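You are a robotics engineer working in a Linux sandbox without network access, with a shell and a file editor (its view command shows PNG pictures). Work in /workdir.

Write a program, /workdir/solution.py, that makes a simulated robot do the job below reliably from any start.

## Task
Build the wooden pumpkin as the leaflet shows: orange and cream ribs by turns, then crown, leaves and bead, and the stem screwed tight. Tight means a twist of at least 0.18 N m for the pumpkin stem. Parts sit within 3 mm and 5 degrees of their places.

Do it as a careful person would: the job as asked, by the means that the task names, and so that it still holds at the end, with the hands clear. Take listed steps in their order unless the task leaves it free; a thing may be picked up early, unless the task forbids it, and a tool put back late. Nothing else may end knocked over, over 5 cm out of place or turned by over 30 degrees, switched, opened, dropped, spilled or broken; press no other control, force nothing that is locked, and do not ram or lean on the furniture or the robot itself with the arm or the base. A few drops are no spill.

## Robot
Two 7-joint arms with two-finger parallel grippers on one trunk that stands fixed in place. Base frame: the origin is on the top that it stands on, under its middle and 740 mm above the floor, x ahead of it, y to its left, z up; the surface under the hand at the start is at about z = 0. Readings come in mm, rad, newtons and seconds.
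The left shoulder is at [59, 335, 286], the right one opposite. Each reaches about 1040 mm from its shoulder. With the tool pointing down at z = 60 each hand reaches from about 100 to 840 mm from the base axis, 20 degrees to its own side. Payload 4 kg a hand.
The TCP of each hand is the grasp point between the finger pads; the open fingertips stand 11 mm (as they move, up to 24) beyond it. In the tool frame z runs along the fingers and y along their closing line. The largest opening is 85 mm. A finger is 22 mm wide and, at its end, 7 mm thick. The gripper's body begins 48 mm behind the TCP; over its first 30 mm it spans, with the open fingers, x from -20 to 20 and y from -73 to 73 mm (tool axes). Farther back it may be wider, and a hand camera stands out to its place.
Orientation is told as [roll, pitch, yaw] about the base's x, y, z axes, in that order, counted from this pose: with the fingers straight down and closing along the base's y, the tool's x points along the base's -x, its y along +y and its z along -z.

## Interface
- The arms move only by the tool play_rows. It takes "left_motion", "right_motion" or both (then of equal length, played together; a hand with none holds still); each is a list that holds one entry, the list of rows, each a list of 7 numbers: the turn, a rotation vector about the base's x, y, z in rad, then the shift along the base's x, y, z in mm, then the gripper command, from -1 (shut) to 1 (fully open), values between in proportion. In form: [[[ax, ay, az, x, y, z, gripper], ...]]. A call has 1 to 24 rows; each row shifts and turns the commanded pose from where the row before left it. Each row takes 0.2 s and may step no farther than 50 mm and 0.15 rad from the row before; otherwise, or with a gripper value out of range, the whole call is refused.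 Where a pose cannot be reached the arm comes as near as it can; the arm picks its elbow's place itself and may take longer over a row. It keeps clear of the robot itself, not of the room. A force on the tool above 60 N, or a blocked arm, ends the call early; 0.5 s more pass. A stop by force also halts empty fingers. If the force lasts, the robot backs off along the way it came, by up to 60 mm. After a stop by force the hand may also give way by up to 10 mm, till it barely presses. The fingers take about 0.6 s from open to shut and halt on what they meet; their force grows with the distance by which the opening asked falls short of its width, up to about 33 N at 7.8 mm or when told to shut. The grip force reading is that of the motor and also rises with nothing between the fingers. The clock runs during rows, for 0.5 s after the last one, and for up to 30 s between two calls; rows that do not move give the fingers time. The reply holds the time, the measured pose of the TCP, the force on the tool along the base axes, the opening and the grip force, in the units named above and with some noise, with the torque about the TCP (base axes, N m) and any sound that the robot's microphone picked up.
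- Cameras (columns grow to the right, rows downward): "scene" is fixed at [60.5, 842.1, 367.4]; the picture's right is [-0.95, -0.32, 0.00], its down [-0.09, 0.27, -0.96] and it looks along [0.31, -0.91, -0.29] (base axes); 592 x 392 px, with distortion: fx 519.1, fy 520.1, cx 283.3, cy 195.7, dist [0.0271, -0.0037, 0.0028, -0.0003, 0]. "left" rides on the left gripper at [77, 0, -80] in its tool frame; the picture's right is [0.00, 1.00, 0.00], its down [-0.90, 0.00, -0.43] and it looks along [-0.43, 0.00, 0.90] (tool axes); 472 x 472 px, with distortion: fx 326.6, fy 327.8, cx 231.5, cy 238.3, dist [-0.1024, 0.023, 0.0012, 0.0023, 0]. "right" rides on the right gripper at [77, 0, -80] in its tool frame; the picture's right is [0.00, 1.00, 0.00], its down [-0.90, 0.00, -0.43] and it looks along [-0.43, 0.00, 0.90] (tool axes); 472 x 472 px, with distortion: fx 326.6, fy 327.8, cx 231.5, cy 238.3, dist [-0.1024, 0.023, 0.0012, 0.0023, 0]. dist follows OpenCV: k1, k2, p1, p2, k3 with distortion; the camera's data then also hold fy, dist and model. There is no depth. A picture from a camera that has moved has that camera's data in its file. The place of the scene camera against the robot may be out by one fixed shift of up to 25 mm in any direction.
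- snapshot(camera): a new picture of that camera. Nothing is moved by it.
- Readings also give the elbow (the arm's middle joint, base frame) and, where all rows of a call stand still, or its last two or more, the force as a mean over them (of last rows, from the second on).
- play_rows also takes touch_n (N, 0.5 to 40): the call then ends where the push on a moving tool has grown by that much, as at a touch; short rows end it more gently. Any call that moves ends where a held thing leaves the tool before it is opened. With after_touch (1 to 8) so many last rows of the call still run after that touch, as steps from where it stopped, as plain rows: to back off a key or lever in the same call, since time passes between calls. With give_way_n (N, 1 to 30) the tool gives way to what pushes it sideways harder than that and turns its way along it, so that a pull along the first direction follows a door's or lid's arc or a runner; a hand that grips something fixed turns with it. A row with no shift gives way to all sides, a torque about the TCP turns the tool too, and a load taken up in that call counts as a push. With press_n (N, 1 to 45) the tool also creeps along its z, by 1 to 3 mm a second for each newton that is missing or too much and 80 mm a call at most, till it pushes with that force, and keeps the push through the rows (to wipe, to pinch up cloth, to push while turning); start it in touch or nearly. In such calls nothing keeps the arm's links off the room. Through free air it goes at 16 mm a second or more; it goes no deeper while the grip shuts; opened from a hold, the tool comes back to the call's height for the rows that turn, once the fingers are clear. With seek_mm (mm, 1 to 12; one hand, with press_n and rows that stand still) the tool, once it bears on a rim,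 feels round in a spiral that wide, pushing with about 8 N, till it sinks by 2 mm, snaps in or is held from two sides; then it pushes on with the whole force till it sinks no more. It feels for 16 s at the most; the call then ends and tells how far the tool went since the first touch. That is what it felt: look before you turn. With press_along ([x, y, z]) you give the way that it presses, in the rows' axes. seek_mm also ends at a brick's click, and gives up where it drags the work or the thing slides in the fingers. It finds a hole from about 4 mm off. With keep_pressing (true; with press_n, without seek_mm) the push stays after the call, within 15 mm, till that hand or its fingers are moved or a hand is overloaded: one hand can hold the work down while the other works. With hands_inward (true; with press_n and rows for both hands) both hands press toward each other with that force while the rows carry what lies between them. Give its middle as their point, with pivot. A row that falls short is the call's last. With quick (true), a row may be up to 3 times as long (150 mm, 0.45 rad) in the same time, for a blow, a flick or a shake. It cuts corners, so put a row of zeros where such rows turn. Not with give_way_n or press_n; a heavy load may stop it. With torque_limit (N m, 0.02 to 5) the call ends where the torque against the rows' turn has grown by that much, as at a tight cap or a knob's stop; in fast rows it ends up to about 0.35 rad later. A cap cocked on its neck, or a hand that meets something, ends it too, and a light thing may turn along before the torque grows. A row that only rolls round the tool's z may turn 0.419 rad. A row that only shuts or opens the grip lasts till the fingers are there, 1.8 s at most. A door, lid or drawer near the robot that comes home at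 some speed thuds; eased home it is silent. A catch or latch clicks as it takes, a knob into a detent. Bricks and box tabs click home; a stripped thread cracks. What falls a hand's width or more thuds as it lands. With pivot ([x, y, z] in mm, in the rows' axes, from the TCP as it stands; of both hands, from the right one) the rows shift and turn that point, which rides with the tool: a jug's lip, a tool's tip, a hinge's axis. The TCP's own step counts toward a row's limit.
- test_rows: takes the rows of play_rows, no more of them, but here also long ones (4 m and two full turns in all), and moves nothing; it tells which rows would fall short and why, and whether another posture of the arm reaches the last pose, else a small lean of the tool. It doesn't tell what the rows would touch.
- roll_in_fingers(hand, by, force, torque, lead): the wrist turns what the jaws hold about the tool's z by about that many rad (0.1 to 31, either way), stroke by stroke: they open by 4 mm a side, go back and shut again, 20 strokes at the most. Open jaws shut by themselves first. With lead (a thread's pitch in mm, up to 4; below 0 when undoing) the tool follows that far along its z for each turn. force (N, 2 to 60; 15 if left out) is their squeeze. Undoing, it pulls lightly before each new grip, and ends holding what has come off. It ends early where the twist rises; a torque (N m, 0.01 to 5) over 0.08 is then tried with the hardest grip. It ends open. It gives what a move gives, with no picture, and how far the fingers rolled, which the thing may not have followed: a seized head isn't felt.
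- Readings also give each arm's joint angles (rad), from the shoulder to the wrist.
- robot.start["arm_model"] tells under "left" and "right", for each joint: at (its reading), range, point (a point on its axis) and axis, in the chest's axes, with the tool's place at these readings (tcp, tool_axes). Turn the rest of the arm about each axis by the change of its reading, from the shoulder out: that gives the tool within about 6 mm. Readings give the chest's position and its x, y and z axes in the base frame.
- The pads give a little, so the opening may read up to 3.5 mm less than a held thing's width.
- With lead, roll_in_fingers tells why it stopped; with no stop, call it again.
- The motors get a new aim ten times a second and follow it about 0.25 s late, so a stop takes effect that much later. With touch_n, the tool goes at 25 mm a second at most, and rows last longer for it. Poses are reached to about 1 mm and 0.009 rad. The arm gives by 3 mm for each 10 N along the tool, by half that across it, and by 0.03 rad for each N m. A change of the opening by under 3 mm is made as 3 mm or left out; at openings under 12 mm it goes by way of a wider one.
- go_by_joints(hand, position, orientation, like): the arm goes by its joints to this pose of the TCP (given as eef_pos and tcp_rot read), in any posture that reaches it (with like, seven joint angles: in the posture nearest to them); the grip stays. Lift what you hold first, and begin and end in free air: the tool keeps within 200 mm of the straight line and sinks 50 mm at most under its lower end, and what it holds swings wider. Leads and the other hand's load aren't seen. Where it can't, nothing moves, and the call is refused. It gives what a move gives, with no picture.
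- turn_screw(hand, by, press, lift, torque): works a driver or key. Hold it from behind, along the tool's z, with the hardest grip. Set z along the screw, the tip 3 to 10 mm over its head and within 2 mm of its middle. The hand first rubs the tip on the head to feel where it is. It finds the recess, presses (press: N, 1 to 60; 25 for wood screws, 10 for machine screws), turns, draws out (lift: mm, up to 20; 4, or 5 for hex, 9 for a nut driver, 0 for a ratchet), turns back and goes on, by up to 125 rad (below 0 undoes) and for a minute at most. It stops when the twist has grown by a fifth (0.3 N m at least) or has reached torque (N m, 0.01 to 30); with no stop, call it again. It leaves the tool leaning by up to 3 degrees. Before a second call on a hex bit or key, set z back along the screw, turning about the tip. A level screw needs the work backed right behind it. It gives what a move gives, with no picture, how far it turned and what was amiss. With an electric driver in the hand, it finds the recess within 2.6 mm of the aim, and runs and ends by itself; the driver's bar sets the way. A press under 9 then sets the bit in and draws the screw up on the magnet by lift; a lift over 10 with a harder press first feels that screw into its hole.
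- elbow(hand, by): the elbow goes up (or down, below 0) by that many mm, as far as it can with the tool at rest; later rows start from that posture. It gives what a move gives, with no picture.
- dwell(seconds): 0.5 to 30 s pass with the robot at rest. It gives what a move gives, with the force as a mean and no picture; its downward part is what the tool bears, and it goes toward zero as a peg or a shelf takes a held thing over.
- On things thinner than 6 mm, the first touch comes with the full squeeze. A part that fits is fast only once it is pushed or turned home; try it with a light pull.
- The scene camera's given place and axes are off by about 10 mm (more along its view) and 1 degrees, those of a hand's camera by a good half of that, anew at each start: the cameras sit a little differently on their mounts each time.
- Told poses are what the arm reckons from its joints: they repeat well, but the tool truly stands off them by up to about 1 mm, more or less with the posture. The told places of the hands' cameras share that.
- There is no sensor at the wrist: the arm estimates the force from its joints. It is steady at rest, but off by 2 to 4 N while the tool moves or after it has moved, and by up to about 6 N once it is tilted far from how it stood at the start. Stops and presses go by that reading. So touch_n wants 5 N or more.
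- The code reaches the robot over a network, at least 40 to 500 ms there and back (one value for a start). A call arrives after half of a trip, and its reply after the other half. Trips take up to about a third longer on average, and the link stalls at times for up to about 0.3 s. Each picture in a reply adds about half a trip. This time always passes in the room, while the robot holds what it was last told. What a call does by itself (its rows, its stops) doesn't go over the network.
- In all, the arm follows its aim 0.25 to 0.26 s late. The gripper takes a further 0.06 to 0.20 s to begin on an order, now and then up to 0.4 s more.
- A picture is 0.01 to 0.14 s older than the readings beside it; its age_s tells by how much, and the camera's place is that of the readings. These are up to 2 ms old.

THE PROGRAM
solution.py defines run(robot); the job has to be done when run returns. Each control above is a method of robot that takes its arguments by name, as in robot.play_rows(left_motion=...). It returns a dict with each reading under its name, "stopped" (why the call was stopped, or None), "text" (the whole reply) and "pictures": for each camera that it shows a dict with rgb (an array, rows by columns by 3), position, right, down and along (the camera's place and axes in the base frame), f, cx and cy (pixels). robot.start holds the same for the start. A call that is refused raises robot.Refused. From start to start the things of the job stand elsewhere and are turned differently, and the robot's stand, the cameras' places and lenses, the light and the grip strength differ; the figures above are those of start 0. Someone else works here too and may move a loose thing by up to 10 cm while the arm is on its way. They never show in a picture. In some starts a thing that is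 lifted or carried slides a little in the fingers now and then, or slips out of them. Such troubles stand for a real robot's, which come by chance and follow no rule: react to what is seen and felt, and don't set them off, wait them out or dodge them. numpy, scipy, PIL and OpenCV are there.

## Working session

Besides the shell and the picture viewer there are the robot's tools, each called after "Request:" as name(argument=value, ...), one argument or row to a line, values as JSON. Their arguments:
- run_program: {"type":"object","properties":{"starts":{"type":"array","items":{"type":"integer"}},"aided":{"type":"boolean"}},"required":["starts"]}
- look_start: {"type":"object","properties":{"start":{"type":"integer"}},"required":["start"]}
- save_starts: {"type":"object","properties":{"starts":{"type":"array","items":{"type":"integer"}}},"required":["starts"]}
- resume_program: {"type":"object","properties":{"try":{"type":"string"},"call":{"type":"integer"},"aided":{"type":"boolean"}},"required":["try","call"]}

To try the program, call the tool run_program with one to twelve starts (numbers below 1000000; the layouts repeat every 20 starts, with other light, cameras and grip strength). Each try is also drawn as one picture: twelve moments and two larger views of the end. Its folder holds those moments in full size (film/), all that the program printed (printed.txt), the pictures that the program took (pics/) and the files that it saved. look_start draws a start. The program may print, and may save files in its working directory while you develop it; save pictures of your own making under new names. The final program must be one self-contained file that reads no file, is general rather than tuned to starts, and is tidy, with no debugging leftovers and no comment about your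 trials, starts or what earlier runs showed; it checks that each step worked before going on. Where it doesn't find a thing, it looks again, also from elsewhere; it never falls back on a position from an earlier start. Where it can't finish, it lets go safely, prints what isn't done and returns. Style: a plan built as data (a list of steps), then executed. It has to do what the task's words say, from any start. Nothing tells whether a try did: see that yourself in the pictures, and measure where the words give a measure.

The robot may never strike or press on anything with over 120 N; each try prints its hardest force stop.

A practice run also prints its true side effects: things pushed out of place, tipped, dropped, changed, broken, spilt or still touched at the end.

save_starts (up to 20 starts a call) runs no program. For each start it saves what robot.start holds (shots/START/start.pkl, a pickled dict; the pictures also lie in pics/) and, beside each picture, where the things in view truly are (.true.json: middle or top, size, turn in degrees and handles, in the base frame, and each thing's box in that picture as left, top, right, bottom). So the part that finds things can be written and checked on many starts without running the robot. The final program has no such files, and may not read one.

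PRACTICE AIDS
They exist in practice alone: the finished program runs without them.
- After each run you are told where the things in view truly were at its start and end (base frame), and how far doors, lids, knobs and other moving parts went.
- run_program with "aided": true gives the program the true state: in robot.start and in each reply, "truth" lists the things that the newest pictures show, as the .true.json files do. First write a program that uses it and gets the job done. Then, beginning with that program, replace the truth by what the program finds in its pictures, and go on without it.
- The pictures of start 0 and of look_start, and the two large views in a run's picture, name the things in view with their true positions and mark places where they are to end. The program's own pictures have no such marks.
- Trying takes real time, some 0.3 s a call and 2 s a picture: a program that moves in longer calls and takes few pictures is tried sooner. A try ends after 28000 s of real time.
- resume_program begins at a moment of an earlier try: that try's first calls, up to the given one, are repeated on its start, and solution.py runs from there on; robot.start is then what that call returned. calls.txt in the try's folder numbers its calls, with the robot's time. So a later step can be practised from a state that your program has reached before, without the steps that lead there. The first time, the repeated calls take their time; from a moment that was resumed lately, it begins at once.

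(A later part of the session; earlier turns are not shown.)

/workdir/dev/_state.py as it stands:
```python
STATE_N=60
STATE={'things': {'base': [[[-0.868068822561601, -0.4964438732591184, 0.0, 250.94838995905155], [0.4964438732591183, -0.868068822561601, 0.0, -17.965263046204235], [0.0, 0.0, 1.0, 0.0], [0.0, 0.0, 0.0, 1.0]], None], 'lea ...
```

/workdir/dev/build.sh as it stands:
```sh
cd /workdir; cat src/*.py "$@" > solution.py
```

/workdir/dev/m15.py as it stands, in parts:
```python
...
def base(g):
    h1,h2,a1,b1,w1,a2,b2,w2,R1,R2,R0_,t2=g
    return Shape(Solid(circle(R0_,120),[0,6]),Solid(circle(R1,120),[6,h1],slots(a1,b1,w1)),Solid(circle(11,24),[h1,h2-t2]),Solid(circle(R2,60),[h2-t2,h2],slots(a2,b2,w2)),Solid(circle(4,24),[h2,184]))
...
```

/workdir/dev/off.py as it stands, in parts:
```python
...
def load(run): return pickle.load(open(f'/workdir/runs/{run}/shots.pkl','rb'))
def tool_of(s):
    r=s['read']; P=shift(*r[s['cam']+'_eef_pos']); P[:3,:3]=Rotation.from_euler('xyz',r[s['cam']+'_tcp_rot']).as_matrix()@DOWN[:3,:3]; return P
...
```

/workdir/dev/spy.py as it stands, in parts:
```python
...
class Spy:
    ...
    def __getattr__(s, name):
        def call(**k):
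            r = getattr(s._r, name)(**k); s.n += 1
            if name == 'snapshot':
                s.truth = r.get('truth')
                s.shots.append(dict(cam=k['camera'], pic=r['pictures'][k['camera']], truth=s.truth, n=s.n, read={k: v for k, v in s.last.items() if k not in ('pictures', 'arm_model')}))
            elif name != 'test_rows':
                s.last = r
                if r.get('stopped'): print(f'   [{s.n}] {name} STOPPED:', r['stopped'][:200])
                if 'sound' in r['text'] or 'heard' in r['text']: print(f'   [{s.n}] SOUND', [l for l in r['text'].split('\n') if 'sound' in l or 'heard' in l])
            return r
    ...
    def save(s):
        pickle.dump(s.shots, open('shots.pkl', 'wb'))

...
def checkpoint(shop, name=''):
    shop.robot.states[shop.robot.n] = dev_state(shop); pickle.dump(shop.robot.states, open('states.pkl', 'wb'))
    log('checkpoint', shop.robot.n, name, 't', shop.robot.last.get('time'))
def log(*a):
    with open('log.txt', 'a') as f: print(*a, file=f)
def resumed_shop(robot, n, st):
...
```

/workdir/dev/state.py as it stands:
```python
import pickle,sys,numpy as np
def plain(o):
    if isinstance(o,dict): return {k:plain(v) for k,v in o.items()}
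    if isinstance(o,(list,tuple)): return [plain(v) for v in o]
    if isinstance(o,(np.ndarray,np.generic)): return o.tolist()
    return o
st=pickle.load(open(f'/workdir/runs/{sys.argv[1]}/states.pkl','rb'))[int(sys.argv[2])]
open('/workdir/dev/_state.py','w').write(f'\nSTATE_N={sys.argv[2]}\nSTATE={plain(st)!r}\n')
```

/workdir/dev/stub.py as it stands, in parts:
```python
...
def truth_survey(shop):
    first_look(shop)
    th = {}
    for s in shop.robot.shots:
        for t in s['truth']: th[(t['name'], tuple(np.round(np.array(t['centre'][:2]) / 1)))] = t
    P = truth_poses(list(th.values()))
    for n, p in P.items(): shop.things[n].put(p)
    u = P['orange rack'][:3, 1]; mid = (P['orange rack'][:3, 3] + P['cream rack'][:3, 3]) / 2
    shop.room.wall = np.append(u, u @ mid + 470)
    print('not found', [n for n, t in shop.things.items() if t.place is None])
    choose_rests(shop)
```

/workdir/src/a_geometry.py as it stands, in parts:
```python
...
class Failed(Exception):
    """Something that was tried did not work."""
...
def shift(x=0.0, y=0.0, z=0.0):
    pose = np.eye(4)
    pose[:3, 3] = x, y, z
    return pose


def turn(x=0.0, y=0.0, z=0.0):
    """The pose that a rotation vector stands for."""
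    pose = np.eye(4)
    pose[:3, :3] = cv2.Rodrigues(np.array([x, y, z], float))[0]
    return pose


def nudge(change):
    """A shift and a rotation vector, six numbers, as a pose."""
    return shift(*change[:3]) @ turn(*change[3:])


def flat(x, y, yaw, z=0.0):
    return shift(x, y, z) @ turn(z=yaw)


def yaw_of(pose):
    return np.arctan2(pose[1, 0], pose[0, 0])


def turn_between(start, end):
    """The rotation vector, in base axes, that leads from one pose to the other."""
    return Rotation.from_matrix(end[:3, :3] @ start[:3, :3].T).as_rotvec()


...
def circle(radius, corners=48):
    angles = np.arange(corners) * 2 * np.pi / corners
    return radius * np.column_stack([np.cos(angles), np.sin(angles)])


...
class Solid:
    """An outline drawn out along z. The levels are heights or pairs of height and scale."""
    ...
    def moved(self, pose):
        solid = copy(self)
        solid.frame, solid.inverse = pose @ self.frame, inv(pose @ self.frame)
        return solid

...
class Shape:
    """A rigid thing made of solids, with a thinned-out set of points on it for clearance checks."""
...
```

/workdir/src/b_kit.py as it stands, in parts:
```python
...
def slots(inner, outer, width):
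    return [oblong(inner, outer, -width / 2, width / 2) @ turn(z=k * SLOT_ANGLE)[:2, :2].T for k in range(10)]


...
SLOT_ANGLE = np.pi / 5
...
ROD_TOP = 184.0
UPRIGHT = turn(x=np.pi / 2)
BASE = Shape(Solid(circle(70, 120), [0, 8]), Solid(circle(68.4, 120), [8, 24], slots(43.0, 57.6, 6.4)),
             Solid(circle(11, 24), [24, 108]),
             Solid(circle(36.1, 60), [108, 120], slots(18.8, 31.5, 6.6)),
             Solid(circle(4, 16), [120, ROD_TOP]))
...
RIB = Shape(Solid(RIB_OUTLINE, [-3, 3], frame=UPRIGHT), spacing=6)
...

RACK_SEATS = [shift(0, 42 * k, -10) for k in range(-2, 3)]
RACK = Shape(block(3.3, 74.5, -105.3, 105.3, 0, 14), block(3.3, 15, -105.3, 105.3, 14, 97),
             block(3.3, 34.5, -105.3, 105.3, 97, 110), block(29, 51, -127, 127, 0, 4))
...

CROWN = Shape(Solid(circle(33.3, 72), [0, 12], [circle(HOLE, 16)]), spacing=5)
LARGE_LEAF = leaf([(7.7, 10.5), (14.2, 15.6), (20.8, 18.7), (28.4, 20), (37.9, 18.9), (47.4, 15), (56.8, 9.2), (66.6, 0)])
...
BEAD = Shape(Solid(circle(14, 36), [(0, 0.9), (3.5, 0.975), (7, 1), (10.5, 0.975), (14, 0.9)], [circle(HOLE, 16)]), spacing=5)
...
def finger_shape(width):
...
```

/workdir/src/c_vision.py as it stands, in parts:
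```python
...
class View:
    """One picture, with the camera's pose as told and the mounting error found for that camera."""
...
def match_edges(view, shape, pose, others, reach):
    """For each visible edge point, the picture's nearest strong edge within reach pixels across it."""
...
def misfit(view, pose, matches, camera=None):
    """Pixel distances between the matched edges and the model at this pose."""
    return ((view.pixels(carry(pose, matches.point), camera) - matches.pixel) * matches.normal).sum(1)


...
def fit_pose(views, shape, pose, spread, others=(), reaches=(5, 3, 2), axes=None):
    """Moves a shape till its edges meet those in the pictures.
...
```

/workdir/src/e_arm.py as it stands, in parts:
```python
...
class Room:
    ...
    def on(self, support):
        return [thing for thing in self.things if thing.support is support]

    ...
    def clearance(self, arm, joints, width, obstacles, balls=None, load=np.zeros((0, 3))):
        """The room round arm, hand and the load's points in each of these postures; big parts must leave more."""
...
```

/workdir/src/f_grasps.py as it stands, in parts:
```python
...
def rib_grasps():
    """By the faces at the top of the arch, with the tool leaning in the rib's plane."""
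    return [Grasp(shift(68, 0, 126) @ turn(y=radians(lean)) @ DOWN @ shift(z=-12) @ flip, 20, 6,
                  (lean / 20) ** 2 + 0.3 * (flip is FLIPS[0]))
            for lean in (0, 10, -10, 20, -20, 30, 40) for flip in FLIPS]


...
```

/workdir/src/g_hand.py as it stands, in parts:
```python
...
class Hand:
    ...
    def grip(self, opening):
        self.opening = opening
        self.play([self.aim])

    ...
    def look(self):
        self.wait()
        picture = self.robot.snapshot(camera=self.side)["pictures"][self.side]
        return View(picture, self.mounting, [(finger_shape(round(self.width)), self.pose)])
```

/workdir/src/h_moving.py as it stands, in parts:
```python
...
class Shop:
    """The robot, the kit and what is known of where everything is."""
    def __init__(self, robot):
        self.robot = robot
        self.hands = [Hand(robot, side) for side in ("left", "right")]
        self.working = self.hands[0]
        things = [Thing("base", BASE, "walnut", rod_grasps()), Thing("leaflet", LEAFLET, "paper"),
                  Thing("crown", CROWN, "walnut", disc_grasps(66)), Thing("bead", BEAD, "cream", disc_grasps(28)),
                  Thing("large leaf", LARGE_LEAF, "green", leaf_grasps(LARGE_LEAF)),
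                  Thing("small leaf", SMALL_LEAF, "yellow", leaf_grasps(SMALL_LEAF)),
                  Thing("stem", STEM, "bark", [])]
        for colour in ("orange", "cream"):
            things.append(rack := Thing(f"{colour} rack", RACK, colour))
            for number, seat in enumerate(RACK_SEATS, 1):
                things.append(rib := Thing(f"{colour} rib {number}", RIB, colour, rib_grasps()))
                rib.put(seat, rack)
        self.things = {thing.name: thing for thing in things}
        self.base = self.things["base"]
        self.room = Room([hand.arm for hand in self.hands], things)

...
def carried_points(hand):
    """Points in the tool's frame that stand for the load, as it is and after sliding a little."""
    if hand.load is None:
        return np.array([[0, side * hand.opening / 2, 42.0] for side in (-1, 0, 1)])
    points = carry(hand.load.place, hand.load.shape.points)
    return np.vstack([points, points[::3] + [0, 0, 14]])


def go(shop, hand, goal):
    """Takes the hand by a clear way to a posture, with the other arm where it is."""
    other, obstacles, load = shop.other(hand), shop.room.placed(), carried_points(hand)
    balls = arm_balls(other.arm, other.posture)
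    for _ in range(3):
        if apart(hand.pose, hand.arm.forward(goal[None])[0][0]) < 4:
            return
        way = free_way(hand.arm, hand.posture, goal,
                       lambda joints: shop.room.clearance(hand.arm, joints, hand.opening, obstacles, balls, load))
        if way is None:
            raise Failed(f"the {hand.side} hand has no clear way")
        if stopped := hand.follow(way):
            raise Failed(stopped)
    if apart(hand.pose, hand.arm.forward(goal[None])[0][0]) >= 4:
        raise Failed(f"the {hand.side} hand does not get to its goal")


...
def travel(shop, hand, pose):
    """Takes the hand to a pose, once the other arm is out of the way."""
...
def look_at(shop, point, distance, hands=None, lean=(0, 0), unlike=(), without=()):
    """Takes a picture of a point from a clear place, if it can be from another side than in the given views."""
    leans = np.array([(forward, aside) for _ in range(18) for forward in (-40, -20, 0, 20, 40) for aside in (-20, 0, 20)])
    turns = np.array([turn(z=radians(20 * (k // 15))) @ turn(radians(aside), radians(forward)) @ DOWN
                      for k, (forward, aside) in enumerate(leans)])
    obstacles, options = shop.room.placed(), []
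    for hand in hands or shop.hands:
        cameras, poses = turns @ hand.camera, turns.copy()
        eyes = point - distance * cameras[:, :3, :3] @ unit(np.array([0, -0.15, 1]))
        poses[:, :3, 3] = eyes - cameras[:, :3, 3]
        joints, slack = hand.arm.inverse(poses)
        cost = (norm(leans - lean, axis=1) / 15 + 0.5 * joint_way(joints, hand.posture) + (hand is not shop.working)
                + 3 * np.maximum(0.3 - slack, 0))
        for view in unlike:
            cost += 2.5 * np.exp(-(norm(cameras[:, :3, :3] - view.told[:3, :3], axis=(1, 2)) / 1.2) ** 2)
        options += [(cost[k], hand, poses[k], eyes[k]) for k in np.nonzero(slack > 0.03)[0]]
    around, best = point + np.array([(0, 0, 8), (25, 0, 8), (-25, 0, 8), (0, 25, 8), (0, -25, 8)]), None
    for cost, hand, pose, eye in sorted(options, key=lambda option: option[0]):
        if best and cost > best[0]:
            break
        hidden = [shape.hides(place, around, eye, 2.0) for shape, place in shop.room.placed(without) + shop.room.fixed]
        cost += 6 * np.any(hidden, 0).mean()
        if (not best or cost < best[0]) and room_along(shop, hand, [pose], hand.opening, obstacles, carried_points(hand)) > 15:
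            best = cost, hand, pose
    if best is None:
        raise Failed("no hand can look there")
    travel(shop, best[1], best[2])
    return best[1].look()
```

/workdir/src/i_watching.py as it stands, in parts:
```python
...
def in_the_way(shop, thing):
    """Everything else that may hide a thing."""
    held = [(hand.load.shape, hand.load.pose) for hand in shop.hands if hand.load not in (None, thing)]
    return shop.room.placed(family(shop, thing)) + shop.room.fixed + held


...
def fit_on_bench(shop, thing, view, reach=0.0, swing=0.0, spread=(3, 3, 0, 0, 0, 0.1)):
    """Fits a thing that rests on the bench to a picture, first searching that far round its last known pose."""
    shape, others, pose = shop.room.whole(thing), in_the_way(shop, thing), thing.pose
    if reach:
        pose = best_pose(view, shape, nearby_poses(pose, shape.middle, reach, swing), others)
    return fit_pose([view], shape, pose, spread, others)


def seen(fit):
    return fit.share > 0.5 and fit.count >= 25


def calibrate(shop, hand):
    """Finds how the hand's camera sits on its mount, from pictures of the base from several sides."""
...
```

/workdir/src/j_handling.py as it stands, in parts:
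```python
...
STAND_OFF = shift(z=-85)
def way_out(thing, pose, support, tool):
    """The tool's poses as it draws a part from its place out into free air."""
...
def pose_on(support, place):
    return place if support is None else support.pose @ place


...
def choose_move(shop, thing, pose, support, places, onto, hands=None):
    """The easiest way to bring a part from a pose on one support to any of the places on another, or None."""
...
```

View /tmp/a.png

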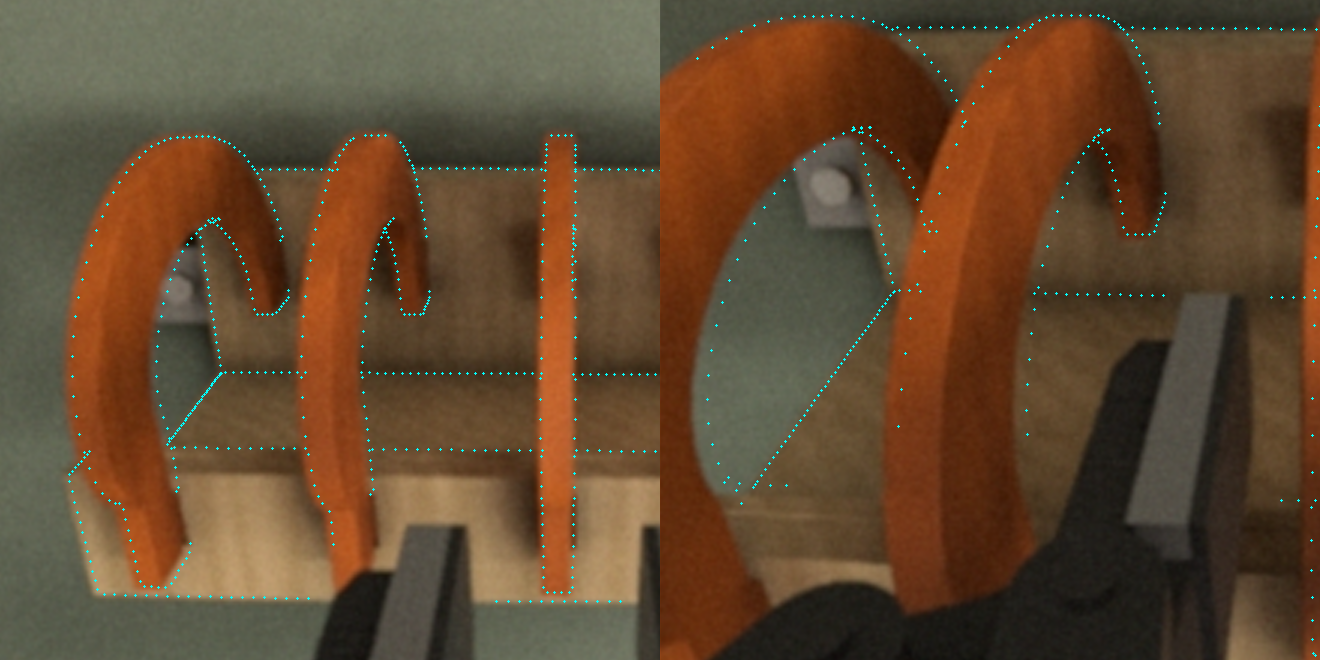

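```bash
cd /workdir; python - <<'EOF'
import re
p='src/b_kit.py'; s=open(p).read()
s=s.replace("Solid(circle(68.4, 120), [8, 24], slots(43.0, 57.6, 6.4))","Solid(circle(68, 120), [8, 24], slots(42.7, 57.3, 6.6))")
s=s.replace("Solid(circle(36.1, 60), [108, 120], slots(18.8, 31.5, 6.6))","Solid(circle(36, 60), [108, 120], slots(18.7, 31.3, 6.6))")
open(p,'w').write(s)
EOF
cat > dev/m21.py <<'EOF'
exec(open('dev/off.py').read()); exec(open('dev/_state.py').read())
M=np.array(STATE['hands']['left'][2]); rack=np.array(STATE['things']['orange rack'][0]); base=np.array(STATE['things']['base'][0])
C=[s for s in load('012_start0')][-6:]
views=[View(s['pic'],M,[(finger_shape(85),tool_of(s))]) for s in C]
poses=[fit_pose([v],BASE,base,(3,3,3,.01,.01,.03)).pose for v in views]
for p in poses: print((inv(base)@p)[:3,3],1000*turn_between(base,p))
matches=[match_edges(v,BASE,p,[],2) for v,p in zip(views,poses)]
def errors(g):
    pose, mounting = base @ flat(*g[:3]), nudge(g[3:9])
    return np.concatenate([f.weight*misfit(v,pose,f,v.told@mounting) for v,f in zip(views,matches)])
r=least_squares(errors,np.zeros(9),loss='soft_l1',f_scale=.6,x_scale='jac'); print(r.x[:6],np.degrees(r.x[6:]),np.abs(r.fun).mean())
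M=nudge(r.x[3:]); base=base@flat(*r.x[:3]); print(base[:2,3])
S=[s for s in load('013_start0') if s['n']>0]
ribs=Shape(*(RIB.solids[0].moved(seat) for seat in RACK_SEATS))
for s in S[:2]:
    T=tool_of(s); v=View(s['pic'],M,[(finger_shape(20),T)])
    for nm,sh,o in (('ribs',ribs,[(RACK,rack)]),('rack',RACK,[(ribs,rack)])):
        f=fit_pose([v],sh,rack,(3,3,3,.005,.005,.03),o); print(nm,f.share,f.count,(inv(rack)@f.pose)[:3,3],1000*turn_between(rack,f.pose))
G=rib_grasps()[0].pose
for s in S[4:9]:
    T=tool_of(s); v=View(s['pic'],M,[(finger_shape(6),T)])
    f=fit_pose([v],BASE,base,(3,3,3,.005,.005,.03),[(RIB,T@inv(G))]); print('base',f.share,f.count,(inv(base)@f.pose)[:3,3],1000*turn_between(base,f.pose), (inv(base)@T)[:3,3])
print([t for t in S[6]['truth'] if 'rib' in t['name'] and t['foot_top_z'][0]>5], [t for t in S[6]['truth'] if 'base' in t['name']])
print((inv(rack)@tool_of(S[2]))[:3,3])
EOF
python dev/m21.py
```

```text
[ 0.03 -0.2   1.03] [1.79 1.18 0.07]
[0.16 0.33 0.78] [ 2.57 -0.91  0.8 ]
[1.01 0.24 0.79] [ 1.28 -1.7   0.42]
[0.35 0.55 1.54] [-0.37  0.78 -0.89]
[-0.2  -0.37  0.33] [-0.73 -0.79  1.17]
[-0.66 -0.58  0.51] [ 0.11 -0.22  0.99]
[-0.01  0.01 -0.    1.2   2.17  8.92] [-0.21  0.53 -0.06] 0.2847340645293659
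[250.95 -17.98]
ribs 0.9263157894736842 528 [0.37 0.57 1.57] [ 1.56 -0.16 -1.48]
rack 0.8228228228228228 274 [0.4  0.51 1.08] [ 3.   -1.02 -1.5 ]
ribs 0.9247572815533981 381 [0.93 0.77 1.64] [-0.88 -0.53 -1.59]
rack 0.8154506437768241 190 [0.54 0.65 1.31] [ 4.01 -0.88 -1.89]
base 0.8544061302681992 223 [-0.61  0.16  0.01] [ 0.39 -5.21  0.22] [ 88.51  -0.16 182.5 ]
base 0.8621908127208481 244 [-0.34  0.01  0.52] [-0.78 -3.13 -0.87] [ 68.88   0.13 152.7 ]
base 0.8555555555555555 231 [-0.42  0.03  0.61] [ 0.78 -5.59  0.74] [ 68.18   0.54 140.3 ]
base 0.8475836431226765 228 [-0.53  0.12  0.62] [-0.5  -6.18  0.38] [ 67.91   0.61 140.  ]
base 0.8759398496240601 233 [-0.44  0.13  0.58] [-1.62 -4.44 -0.81] [ 68.21   0.09 140.2 ]
[{'name': 'orange rib', 'centre': [201.0, 10.0, 79.0], 'size': [82.0, 6.0, 128.0], 'yaw': 150.0, 'tilt': 0, 'foot_top_z': [15.0, 143.0]}] [{'name': 'pumpkin base', 'centre': [251.0, -18.0, 92.0], 'size': [140.0, 140.0, 184.0], 'yaw': 150.0, 'tilt': 0, 'foot_top_z': [0.0, 184.0]}]
[ 69.    0.2 130.2]
```

```bash
cd /workdir
python - <<'EOF'
p='src/b_kit.py'; s=open(p).read()
s=s.replace("shift(0, 42 * k, -10)","shift(0, 42 * k, -9.7)").replace("circle(33.3, 72)","circle(33.1, 72)")
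open(p,'w').write(s)
p='src/h_moving.py'; s=open(p).read()
s=s.replace("shop.room.clearance(hand.arm, joints, hand.opening, obstacles, balls, load)","shop.room.clearance(hand.arm, joints, hand.width, obstacles, balls, load)")
s=s.replace("side * hand.opening / 2","side * hand.width / 2").replace("[pose], hand.opening, obstacles","[pose], hand.width, obstacles")
open(p,'w').write(s)
EOF
cat > dev/w1.py <<'EOF'


def level(pose):
    return flat(*pose[:2, 3], yaw_of(pose))


def measure(shop, thing, view, reach=0.0, swing=0.0):
    """Updates the pose of a thing that stands flat on the bench from a close picture."""
    round_thing = thing.shape in (CROWN, BEAD)
    fit = fit_on_bench(shop, thing, view, reach, 0 if round_thing else swing, (3, 3, 1, 0.003, 0.003, 0 if round_thing else 0.05))
    log('   measure', thing.name, round(fit.share, 2), fit.count, (inv(thing.pose) @ fit.pose)[:3, 3], 1000 * turn_between(thing.pose, fit.pose))
    if not seen(fit):
        raise Failed(f"the {thing.name} is not where it was")
    thing.put(level(fit.pose))


def check_hold(shop, hand, view):
    thing = hand.load
    spread = (2, 0.5, 1, 0.005, 0.02, 0.005) if thing.shape is RIB else (2, 1, 1, 0.02, 0.05, 0.05)
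    fit = fit_pose([view], thing.shape, thing.pose, spread, in_the_way(shop, thing), axes=hand.pose @ shift(z=15))
    change = inv(hand.pose @ shift(z=15)) @ fit.pose @ inv(thing.pose) @ hand.pose @ shift(z=15)
    tr = min(shop.robot.truth, key=lambda t: norm(t['centre'] - thing.middle))
    log('   hold', thing.name, round(fit.share, 2), fit.count, change[:3, 3], 1000 * turn_between(np.eye(4), change), 'width', hand.width,
        'TRUE off', hand.pose[:3, :3].T @ (tr['centre'] - thing.middle), tr['tilt'])
    if thing.shape is not RIB:
        thing.put(inv(hand.pose) @ fit.pose, hand)


def take(shop, thing, move):
    hand, grasp, support = move.hand, move.grasp, thing.support
    hand.grip(grasp.opening)
    travel(shop, hand, thing.pose @ grasp.pose @ STAND_OFF)
    measure(shop, support or thing, hand.look(), 0 if support else 6, 0.1)
    tool = thing.pose @ grasp.pose
    if stopped := hand.move(tool @ shift(z=-32)) or hand.move(tool, step=5, touch_n=9):
        raise Failed(stopped)
    hand.grip(0)
    log('   gripped', hand.width, grasp.width, hand.force)
    if abs(hand.width - grasp.width) > 4:
        raise Failed("wrong width")
    way = way_out(thing, thing.pose, support, hand.aim)
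    place = inv(hand.pose) @ thing.pose
    place[1, 3] = (inv(grasp.pose))[1, 3]
    thing.put(place, hand)
    hand.load = thing
    if stopped := hand.move(way[1], step=5) or hand.move(*way[1:]):
        raise Failed(stopped)
    check_hold(shop, hand, hand.look())


PROBES = [(0, 0), *circle(1.3, 6), *circle(2.5, 10)]


def put(shop, thing, move):
    hand = move.hand
    seat = pose_on(move.support, move.place)
    entry = 8.7 if thing.shape is RIB else ROD_TOP - seat[2, 3]
    travel(shop, hand, way_out(thing, seat, move.support, seat @ inv(thing.place))[-1])
    hand.move(shift(z=entry + 6) @ seat @ inv(thing.place), step=10)
    view = hand.look()
    check_hold(shop, hand, view)
    measure(shop, shop.base, view)
    seat = pose_on(move.support, move.place)
    depth = 8 if thing.shape is CROWN else -2.5
    for number, offset in enumerate(PROBES):
        tool = seat @ shift(*offset) @ inv(thing.place)
        hand.move(shift(z=entry + 4) @ tool, step=2)
        stopped = hand.move(shift(z=entry - 6) @ tool, step=2, touch_n=7)
        log('   probe', number, (inv(seat) @ thing.pose)[:3, 3], hand.force, bool(stopped))
        if not stopped or thing.pose[2, 3] - seat[2, 3] < entry - 3:
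            break
        hand.move(shift(z=5) @ hand.aim, step=2.5)
    else:
        raise Failed("does not go in")
    stopped = hand.move(shift(z=depth) @ tool, step=3, touch_n=9)
    log('   down', (inv(seat) @ thing.pose)[:3, 3], hand.force, bool(stopped))
    hand.grip(min(move.grasp.opening, hand.width + 14))
    thing.put(move.place, move.support)
    hand.load = None
    hand.move(hand.aim @ STAND_OFF)
    view = hand.look()
    measure(shop, shop.base, view)
    fit = fit_pose([view], thing.shape, thing.pose, (1, 1, 3, 0.03, 0.03, 0.03), in_the_way(shop, thing))
    tr = min(shop.robot.truth, key=lambda t: norm(t['centre'] - thing.middle))
    log('   seated', round(fit.share, 2), fit.count, (inv(thing.pose) @ fit.pose)[:3, 3], 1000 * turn_between(thing.pose, fit.pose), 'TRUE', tr['centre'] - thing.middle, tr['tilt'], tr['foot_top_z'])


def bring(shop, thing, places):
    t0 = time.process_time()
    move = choose_move(shop, thing, thing.pose, thing.support, places, shop.base)
    if move is None:
        log('NO MOVE', thing.name); return
    log(thing.name, move.hand.side, 'cost', round(move.grasp.cost, 2), 'plan s', round(time.process_time() - t0, 1), 'call', shop.robot.n, 't', shop.robot.last['time'])
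    if not move.hand.calibrated:
        calibrate(shop, move.hand)
        log('   mounting', move.hand.mounting[:3, 3])
    take(shop, thing, move)
    put(shop, thing, move)
    checkpoint(shop, thing.name)


def free_slots(shop, colour):
    taken = {round(yaw_of(t.place) / SLOT_ANGLE) % 10: t.colour for t in shop.room.on(shop.base) if t.shape is RIB}
    return [turn(z=k * SLOT_ANGLE) for k in range(10) if k not in taken and all((c == colour) == ((k - j) % 2 == 0) for j, c in taken.items())]


def run(robot):
    robot = Spy(robot)
    try:
        shop = Shop(robot)
        truth_survey(shop)
        if shop.things['leaflet'].pose is None:
            u = shop.room.wall[:3]; mid = (shop.things['orange rack'].pose[:3, 3] + shop.things['cream rack'].pose[:3, 3]) / 2
            shop.things['leaflet'].put(flat(*(mid + 190 * u)[:2], np.arctan2(u[1], u[0])))
        for colour in ('orange', 'cream'):
            for n in range(1, 6):
                bring(shop, shop.things[f'{colour} rib {n}'], free_slots(shop, colour))
        T = shop.things
        bring(shop, T['crown'], [flat(0, 0, radians(a), 134) for a in range(0, 360, 15)])
        bring(shop, T['large leaf'], [T['orange rib 1'].place @ flat(0, 0, radians(200 + 72 * k), 146) for k in range(5)])
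        if T['large leaf'].support is shop.base:
            bring(shop, T['small leaf'], [T['large leaf'].place @ flat(0, 0, radians(130), 8)])
        bring(shop, T['bead'], [flat(0, 0, radians(a), 162) for a in range(0, 360, 15)])
    except Failed as e:
        print('FAILED', e, robot.n); log('FAILED', e, robot.n)
    finally:
        robot.save()
EOF
sed -i "s/if r.get('stopped'): print(f'   \[{s.n}\] {name} STOPPED:', r\['stopped'\]\[:200\])/if r.get('stopped') and 'as much as was asked' not in r['stopped']: log(f'   [{s.n}] {name} STOPPED:', r['stopped'][:300])/; s/: print(f'   \[{s.n}\] SOUND'/: log(f'   [{s.n}] SOUND'/" dev/spy.py; grep -n STOPPED dev/spy.py
sh dev/build.sh dev/spy.py dev/stub.py dev/w1.py
```

```text
18:                if r.get('stopped') and 'as much as was asked' not in r['stopped']: log(f'   [{s.n}] {name} STOPPED:', r['stopped'][:300])
```

Request:
run_program(
  starts=[0,2,3,8],
  aided=true,
)

```text
start 0: the program ran to its end; ended at 169 s after 77 calls; force stops 0; side effects: none; picture: runs/014_start0/film.png
truly, at the start (base frame, mm): pumpkin base middle [251.0, -18.0, 92.0], turned 150.0 degrees; orange rib middle [216.0, 282.0, 69.0], turned -90.0 degrees; orange rib middle [258.0, 282.0, 69.0], turned -90.0 degrees; orange rib middle [300.0, 282.0, 69.0], turned -90.0 degrees; orange rib middle [342.0, 282.0, 69.0], turned -90.0 degrees; orange rib middle [384.0, 282.0, 69.0], turned -90.0 degrees; cream rib middle [216.0, -183.0, 69.0], turned 90.0 degrees; cream rib middle [258.0, -183.0, 69.0], turned 90.0 degrees; cream rib middle [300.0, -183.0, 69.0], turned 90.0 degrees; cream rib middle [342.0, -183.0, 69.0], turned 90.0 degrees; cream rib middle [384.0, -183.0, 69.0], turned 90.0 degrees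; crown disc middle [521.0, 295.0, 6.0], turned -165.0 degrees; large leaf middle [394.0, 387.0, 4.0], turned -164.0 degrees; small leaf middle [345.0, -400.0, 4.0], turned -70.0 degrees; pumpkin stem middle [400.0, -477.0, 12.0], turned -122.0 degrees; leaflet middle [625.0, -23.0, 133.0], turned -88.0 degrees
truly, at the end (base frame, mm): pumpkin base middle [251.0, -18.0, 92.0], turned 150.0 degrees; orange rib middle [516.0, -406.0, 46.0], turned 125.0 degrees; orange rib middle [258.0, 282.0, 69.0], turned -90.0 degrees; orange rib middle [300.0, 282.0, 69.0], turned -90.0 degrees; orange rib middle [342.0, 282.0, 69.0], turned -90.0 degrees; orange rib middle [384.0, 282.0, 69.0], turned -90.0 degrees; cream rib middle [216.0, -183.0, 69.0], turned 90.0 degrees; cream rib middle [258.0, -183.0, 69.0], turned 90.0 degrees; cream rib middle [300.0, -183.0, 69.0], turned 90.0 degrees; cream rib middle [342.0, -183.0, 69.0], turned 90.0 degrees; cream rib middle [384.0, -183.0, 69.0], turned 90.0 degrees; crown disc middle [521.0, 295.0, 6.0], turned -165.0 degrees; large leaf middle [394.0, 387.0, 4.0], turned -164.0 degrees; small leaf middle [345.0, -400.0, 4.0], turned -70.0 degrees; pumpkin stem middle [400.0, -477.0, 12.0], turned -122.0 degrees; leaflet middle [625.0, -23.0, 133.0], turned -88.0 degrees
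not found []
FAILED stopped in row 19 (right hand): the held thing left the tool; the commanded pose is now the measured one 77

start 2: the program ran to its end; ended at 250 s after 125 calls; force stops 0; side effects: pk orange0 is still touched; picture: runs/014_start2/film.png
truly, at the start (base frame, mm): pumpkin base middle [358.0, 114.0, 92.0], turned 7.0 degrees; orange rib middle [216.0, 282.0, 69.0], turned -90.0 degrees; orange rib middle [258.0, 282.0, 69.0], turned -90.0 degrees; orange rib middle [300.0, 282.0, 69.0], turned -90.0 degrees; orange rib middle [342.0, 282.0, 69.0], turned -90.0 degrees; orange rib middle [384.0, 282.0, 69.0], turned -90.0 degrees; cream rib middle [216.0, -183.0, 69.0], turned 90.0 degrees; cream rib middle [258.0, -183.0, 69.0], turned 90.0 degrees; cream rib middle [300.0, -183.0, 69.0], turned 90.0 degrees; cream rib middle [342.0, -183.0, 69.0], turned 90.0 degrees; cream rib middle [384.0, -183.0, 69.0], turned 90.0 degrees; crown disc middle [113.0, 138.0, 6.0], turned -140.0 degrees; large leaf middle [386.0, 417.0, 4.0], turned -120.0 degrees; small leaf middle [224.0, -383.0, 4.0], turned 34.0 degrees; wooden bead middle [241.0, -306.0, 7.0], turned 165.0 degrees; pumpkin stem middle [407.0, -345.0, 12.0], turned 85.0 degrees
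truly, at the end (base frame, mm): pumpkin base middle [358.0, 114.0, 92.0], turned 7.0 degrees; orange rib middle [308.0, 143.0, 91.0], turned 151.0 degrees; orange rib middle [258.0, 282.0, 69.0], turned -90.0 degrees; orange rib middle [300.0, 282.0, 69.0], turned -90.0 degrees; orange rib middle [342.0, 282.0, 69.0], turned -90.0 degrees; orange rib middle [384.0, 282.0, 69.0], turned -90.0 degrees; cream rib middle [216.0, -183.0, 69.0], turned 90.0 degrees; cream rib middle [258.0, -183.0, 69.0], turned 90.0 degrees; cream rib middle [300.0, -183.0, 69.0], turned 90.0 degrees; cream rib middle [342.0, -183.0, 69.0], turned 90.0 degrees; cream rib middle [384.0, -183.0, 69.0], turned 90.0 degrees; crown disc middle [113.0, 138.0, 6.0], turned -140.0 degrees; large leaf middle [386.0, 417.0, 4.0], turned -120.0 degrees; small leaf middle [224.0, -383.0, 4.0], turned 34.0 degrees; wooden bead middle [241.0, -306.0, 7.0], turned 165.0 degrees; pumpkin stem middle [407.0, -345.0, 12.0], turned 85.0 degrees
not found ['leaflet']
FAILED does not go in 125

start 3: the program crashed; ended at 209 s after 100 calls; force stops 0; side effects: pk orange1 is still touched; picture: runs/014_start3/film.png
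truly, at the start (base frame, mm): pumpkin base middle [202.0, -50.0, 92.0], turned -49.0 degrees; orange rib middle [216.0, 182.0, 69.0], turned -90.0 degrees; orange rib middle [258.0, 182.0, 69.0], turned -90.0 degrees; orange rib middle [300.0, 182.0, 69.0], turned -90.0 degrees; orange rib middle [342.0, 182.0, 69.0], turned -90.0 degrees; orange rib middle [384.0, 182.0, 69.0], turned -90.0 degrees; cream rib middle [216.0, -283.0, 69.0], turned 90.0 degrees; cream rib middle [258.0, -283.0, 69.0], turned 90.0 degrees; cream rib middle [300.0, -283.0, 69.0], turned 90.0 degrees; cream rib middle [342.0, -283.0, 69.0], turned 90.0 degrees; cream rib middle [384.0, -283.0, 69.0], turned 90.0 degrees; crown disc middle [107.0, 114.0, 6.0], turned -72.0 degrees; large leaf middle [226.0, 398.0, 4.0], turned 144.0 degrees; small leaf middle [120.0, -552.0, 4.0], turned 29.0 degrees; wooden bead middle [306.0, -422.0, 7.0], turned -71.0 degrees; pumpkin stem middle [283.0, -555.0, 12.0], turned 156.0 degrees
truly, at the end (base frame, mm): pumpkin base middle [202.0, -50.0, 92.0], turned -49.0 degrees; orange rib middle [255.0, -28.0, 79.0], turned 23.0 degrees; orange rib middle [194.0, 565.0, 370.0], turned -30.0 degrees; orange rib middle [300.0, 182.0, 69.0], turned -90.0 degrees; orange rib middle [342.0, 182.0, 69.0], turned -90.0 degrees; orange rib middle [384.0, 182.0, 69.0], turned -90.0 degrees; cream rib middle [216.0, -283.0, 69.0], turned 90.0 degrees; cream rib middle [258.0, -283.0, 69.0], turned 90.0 degrees; cream rib middle [300.0, -283.0, 69.0], turned 90.0 degrees; cream rib middle [342.0, -283.0, 69.0], turned 90.0 degrees; cream rib middle [384.0, -283.0, 69.0], turned 90.0 degrees; crown disc middle [107.0, 114.0, 6.0], turned -72.0 degrees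; large leaf middle [226.0, 398.0, 4.0], turned 144.0 degrees; small leaf middle [120.0, -552.0, 4.0], turned 29.0 degrees; wooden bead middle [306.0, -422.0, 7.0], turned -71.0 degrees; pumpkin stem middle [283.0, -555.0, 12.0], turned 156.0 degrees
not found ['leaflet']
Traceback (most recent call last):
  File "solution.py", line 1235, in run
    bring(shop, shop.things[f'{colour} rib {n}'], free_slots(shop, colour))
    ~~~~~^^^^^^^^^^^^^^^^^^^^^^^^^^^^^^^^^^^^^^^^^^^^^^^^^^^^^^^^^^^^^^^^^^
  File "solution.py", line 1216, in bring
    put(shop, thing, move)
    ~~~^^^^^^^^^^^^^^^^^^^
  File "solution.py", line 1176, in put
    travel(shop, hand, way_out(thing, seat, move.support, seat @ inv(thing.place))[-1])
    ~~~~~~^^^^^^^^^^^^^^^^^^^^^^^^^^^^^^^^^^^^^^^^^^^^^^^^^^^^^^^^^^^^^^^^^^^^^^^^^^^^^
  File "solution.py", line 864, in travel
    rest(shop, hand)
    ~~~~^^^^^^^^^^^^
  File "solution.py", line 856, in rest
    hand.swing_to(hand.aim)
    ~~~~~~~~~~~~~^^^^^^^^^^
  File "solution.py", line 773, in swing_to
    self.note(self.robot.go_by_joints(hand=self.side, position=pose[:3, 3].tolist(),
              ~~~~~~~~~~~~~~~~~~~~~~~^^^^^^^^^^^^^^^^^^^^^^^^^^^^^^^^^^^^^^^^^^^^^^^
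  File "solution.py", line 1038, in call
    r = getattr(s._r, name)(**k); s.n += 1
Refused: it found no way there; nothing moved

start 8: the program ran to its end; ended at 417 s after 235 calls; force stops 0; side effects: pk orange4 is still touched; picture: runs/014_start8/film.png
truly, at the start (base frame, mm): pumpkin base middle [251.0, 271.0, 92.0], turned -45.0 degrees; orange rib middle [216.0, 532.0, 69.0], turned -90.0 degrees; orange rib middle [258.0, 532.0, 69.0], turned -90.0 degrees; orange rib middle [300.0, 532.0, 69.0], turned -90.0 degrees; orange rib middle [342.0, 532.0, 69.0], turned -90.0 degrees; orange rib middle [384.0, 532.0, 69.0], turned -90.0 degrees; cream rib middle [216.0, 67.0, 69.0], turned 90.0 degrees; cream rib middle [258.0, 67.0, 69.0], turned 90.0 degrees; cream rib middle [300.0, 67.0, 69.0], turned 90.0 degrees; cream rib middle [342.0, 67.0, 69.0], turned 90.0 degrees; cream rib middle [384.0, 67.0, 69.0], turned 90.0 degrees; crown disc middle [71.0, 555.0, 6.0], turned 81.0 degrees; large leaf middle [360.0, 689.0, 4.0], turned 160.0 degrees; small leaf middle [271.0, -147.0, 4.0], turned -136.0 degrees; wooden bead middle [309.0, -73.0, 7.0], turned 87.0 degrees; pumpkin stem middle [475.0, -162.0, 12.0], turned -108.0 degrees
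truly, at the end (base frame, mm): pumpkin base middle [251.0, 271.0, 92.0], turned -45.0 degrees; orange rib middle [307.0, 262.0, 79.0], turned -8.0 degrees; orange rib middle [260.0, 215.0, 79.0], turned -81.0 degrees; orange rib middle [277.0, 322.0, 79.0], turned 62.0 degrees; orange rib middle [200.0, 245.0, 79.0], turned -153.0 degrees; orange rib middle [213.0, 313.0, 93.0], turned 135.0 degrees; cream rib middle [216.0, 67.0, 69.0], turned 90.0 degrees; cream rib middle [258.0, 67.0, 69.0], turned 90.0 degrees; cream rib middle [300.0, 67.0, 69.0], turned 90.0 degrees; cream rib middle [342.0, 67.0, 69.0], turned 90.0 degrees; cream rib middle [384.0, 67.0, 69.0], turned 90.0 degrees; crown disc middle [71.0, 555.0, 6.0], turned 81.0 degrees; large leaf middle [360.0, 689.0, 4.0], turned 160.0 degrees; leaflet middle [608.0, 288.0, 133.0], turned -85.0 degrees
not found ['leaflet']
FAILED does not go in 235
```

```bash
cd /workdir; for s in 0 2 3 8; do echo == $s; grep -v checkpoint runs/014_start$s/log.txt | awk '/probe/{n++; if(n>3) next} !/probe/{n=0} {print}' | cut -c1-200; done
```

```text
== 0
orange rib 1 right cost 0.3 plan s 0.0 call 36 t 63.7
   mounting [-3.19 -0.13  7.01]
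   measure orange rack 0.84 634 [ 0.67  1.26 -0.18] [ 0.59 -2.44 -0.97]
   gripped 5.9 6 [-1.8 -0.4  1. ]
   hold orange rib 1 0.86 79 [-0.    1.21 -0.01] [ 2.73 14.23 -1.45] width 5.9 TRUE off [-0.35  0.21  0.05] 0
   [77] play_rows STOPPED: stopped in row 19 (right hand): the held thing left the tool; the commanded pose is now the measured one
   [77] SOUND ['heard: thud']
FAILED stopped in row 19 (right hand): the held thing left the tool; the commanded pose is now the measured one 77
== 2
orange rib 1 right cost 0.3 plan s 0.0 call 36 t 70.9
   mounting [-2.54  3.33 10.69]
   measure orange rack 0.77 595 [ 0.93 -0.67  0.68] [-8.41 -3.11  4.61]
   gripped 5.9 6 [0.3 0.5 1.2]
   hold orange rib 1 0.99 67 [-0.53 -1.02  0.38] [12.36 -8.74 -1.65] width 5.9 TRUE off [0.77 0.24 1.15] 0
   hold orange rib 1 0.95 58 [-0.21  0.36  2.09] [ 7.39 39.27 -2.24] width 5.9 TRUE off [ 2.2  -0.66  2.37] 3
   measure base 0.89 253 [-0.58  1.31  0.63] [5.48 6.06 1.14]
   probe 0 [-0.89  0.2  10.57] [-0.4 -0.1  1.6] True
   probe 1 [ 0.99  0.4  10.14] [ 1.  -1.1  1.4] True
   probe 2 [-0.21  0.98 10.57] [ 2.  -0.1  1.3] True
FAILED does not go in 125
== 3
orange rib 1 left cost 0.25 plan s 0.0 call 36 t 67.3
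   mounting [  2.5   -3.   -14.12]
   measure orange rack 0.86 792 [0.43 1.   1.04] [ 3.05 -3.4  -4.23]
   gripped 5.9 6 [-1.3 -1.3  2.1]
   hold orange rib 1 1.0 62 [ 0.41  0.24 -0.79] [-1.48 -1.89  2.28] width 5.9 TRUE off [-0.08  0.14  0.88] 0
   hold orange rib 1 0.95 56 [ 1.46 -0.29 -0.44] [ -3.69 -16.79   1.91] width 5.9 TRUE off [ 0.31 -0.1   1.25] 0
   measure base 0.83 269 [-0.36 -0.41 -0.09] [ 1.24  0.8  -0.37]
   probe 0 [0.77 0.18 2.99] [ 0.  -2.1  1.3] False
   down [ 1.05 -0.08 -0.09] [ 0.3 -1.6  5. ] False
   measure base 0.85 617 [ 0.15 -0.03 -0.39] [ 0.36 -0.53 -1.04]
   seated 0.99 99 [ 1.36 -0.95  2.07] [-8.47 -1.01 -1.2 ] TRUE [ 0.54 -0.14 -0.35] 0 [15.0, 144.0]
orange rib 2 left cost 0.25 plan s 0.0 call 86 t 179.8
   measure orange rack 0.85 814 [ 0.04 -0.42  1.04] [ 3.99 -2.82  0.73]
   gripped 5.9 6 [-1.2 -0.1  1.2]
   hold orange rib 2 0.97 60 [ 0.18  0.69 -0.6 ] [ 0.08 -3.1   2.45] width 5.9 TRUE off [-0.2   0.21  1.  ] 0
== 8
orange rib 1 left cost 0.0 plan s 0.0 call 36 t 76.4
   mounting [-0.53 -2.6  -2.94]
   measure orange rack 0.92 747 [0.04 0.95 0.74] [ 3.9  -2.93 -3.54]
   gripped 5.9 6 [-1.1 -0.4  0. ]
   hold orange rib 1 0.98 47 [ 0.93 -0.2  -1.09] [ 3.18 -1.63 -1.28] width 5.9 TRUE off [ 0.79 -0.27  0.66] 0
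   hold orange rib 1 0.98 42 [ 1.72  0.18 -1.11] [ 2.82 -0.3  -0.96] width 5.9 TRUE off [ 0.87 -0.05  0.87] 0
   measure base 0.89 252 [-0.47 -0.21  0.47] [ 0.96  1.22 -0.64]
   probe 0 [-1.05  0.51  5.07] [-0.2  1.2  0.5] True
   down [-1.28  0.64  5.37] [-2.  -1.8  0.7] True
   measure base 0.83 523 [-0.08  0.17 -0.21] [1.63 2.37 4.87]
   seated 1.0 78 [ 0.88 -0.78  1.17] [ 2.66 -0.56 15.4 ] TRUE [-0.46 -0.76 -0.35] 0 [15.0, 144.0]
orange rib 2 left cost 0.0 plan s 0.0 call 80 t 164.9
   measure orange rack 0.89 789 [ 0.05 -0.32  0.83] [ 5.26 -1.4   0.69]
   gripped 5.9 6 [-1.1 -1.   0.4]
   hold orange rib 2 0.96 45 [ 0.85 -0.28 -0.88] [ 2.47  4.46 -0.05] width 5.9 TRUE off [0.56 0.17 0.8 ] 1
   hold orange rib 2 0.98 47 [ 0.91 -0.32 -1.13] [ 0.91 -4.79  1.48] width 5.9 TRUE off [ 0.61 -0.2   0.06] 0
   measure base 0.89 309 [0.21 0.3  0.96] [ 0.15  0.62 -1.45]
   probe 0 [-0.21  1.74  9.5 ] [-0.2  0.1  0.6] True
   probe 1 [0.74 2.   9.3 ] [0.1 0.2 0.9] True
   probe 2 [-0.25  2.76  9.4 ] [0.7 1.  0.8] True
   down [0.13 0.21 0.17] [0.9 0.5 1.2] True
   measure base 0.85 597 [-0.08  0.28  0.21] [3.82 0.42 0.14]
   seated 0.99 91 [0.18 2.39 1.7 ] [ 11.   -12.21  -9.1 ] TRUE [-0.35 -0.41 -0.35] 0 [15.0, 144.0]
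orange rib 3 left cost 0.0 plan s 0.0 call 120 t 229.4
   measure orange rack 0.88 686 [-0.09  0.02  0.74] [ 5.67 -1.37  0.48]
   gripped 5.9 6 [-1.5  1.2  0.2]
   hold orange rib 3 0.96 46 [ 0.59 -0.3  -1.37] [1.89 1.39 0.34] width 5.9 TRUE off [-0.07 -0.67  0.75] 0
   hold orange rib 3 0.95 40 [ 1.1   0.17 -1.  ] [-0.54 -5.02  0.12] width 5.9 TRUE off [-0.22  0.53  0.41] 0
   measure base 0.86 292 [ 0.19 -0.96  0.5 ] [-3.64  5.95 -2.85]
   probe 0 [0.41 0.12 5.07] [-0.6 -1.3  0.6] True
   down [-0.05 -0.02  4.97] [-0.3 -1.2  0.2] True
   measure base 0.85 615 [ 0.1  -0.09  0.17] [-1.36  3.58 -1.56]
   seated 0.99 81 [-0.25  1.16  2.48] [ -7.86  10.73 -12.09] TRUE [-0.09  0.07 -0.35] 0 [15.0, 143.0]
orange rib 4 left cost 0.25 plan s 0.0 call 142 t 266.5
   measure orange rack 0.83 512 [-0.54 -0.34  0.87] [11.21 -0.6   1.41]
   gripped 5.9 6 [-1.1  0.   0.6]
   hold orange rib 4 0.9 54 [ 1.12 -0.76 -0.82] [14.27 -0.71  6.83] width 5.9 TRUE off [ 1.14 -0.7   0.66] 0
   hold orange rib 4 0.89 51 [ 0.9  -0.85 -1.07] [ 9.56 -7.66 14.27] width 5.9 TRUE off [ 0.49 -0.43  1.14] 0
   measure base 0.87 243 [0.2  0.84 1.26] [ 2.49 -3.04  3.95]
   probe 0 [-1.29  0.93  9.13] [ 0.1 -0.8  1. ] True
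   probe 1 [0.32 0.01 2.67] [-1.2  2.5  2.1] False
   down [0.37 0.26 0.07] [-0.1  0.7  1.4] True
   measure base 0.83 531 [-0.17  0.32  0.63] [ 5.12 -4.28  5.02]
   seated 0.98 86 [0.25 1.61 1.52] [-6.23 -8.38  1.33] TRUE [-0.81 -0.59 -0.35] 0 [15.0, 144.0]
orange rib 5 left cost 0.55 plan s 0.0 call 167 t 308.8
   measure orange rack 0.68 299 [ 0.88  0.3  -0.86] [10.21 -1.51  1.71]
   gripped 5.9 6 [-2.2  0.2 -0.2]
   hold orange rib 5 0.96 92 [-0.04  0.66  0.53] [ 3.99 18.5   1.81] width 5.9 TRUE off [0.25 0.14 0.01] 0
   hold orange rib 5 1.0 13 [ 0.88  0.02 -0.15] [ 0.16  1.14 -0.18] width 5.9 TRUE off [ 0.03 -0.27  0.67] 1
   measure base 0.63 332 [ 1.48 -1.08  0.78] [-2.35 -3.12 -6.06]
   probe 0 [-1.16 -1.63  9.17] [-0.6  0.3  1.2] True
   probe 1 [ 0.18 -1.84  9.1 ] [0.1 0.  0.8] True
   probe 2 [-0.73 -0.78  9.13] [ 0.1 -1.3  1. ] True
FAILED does not go in 235
```

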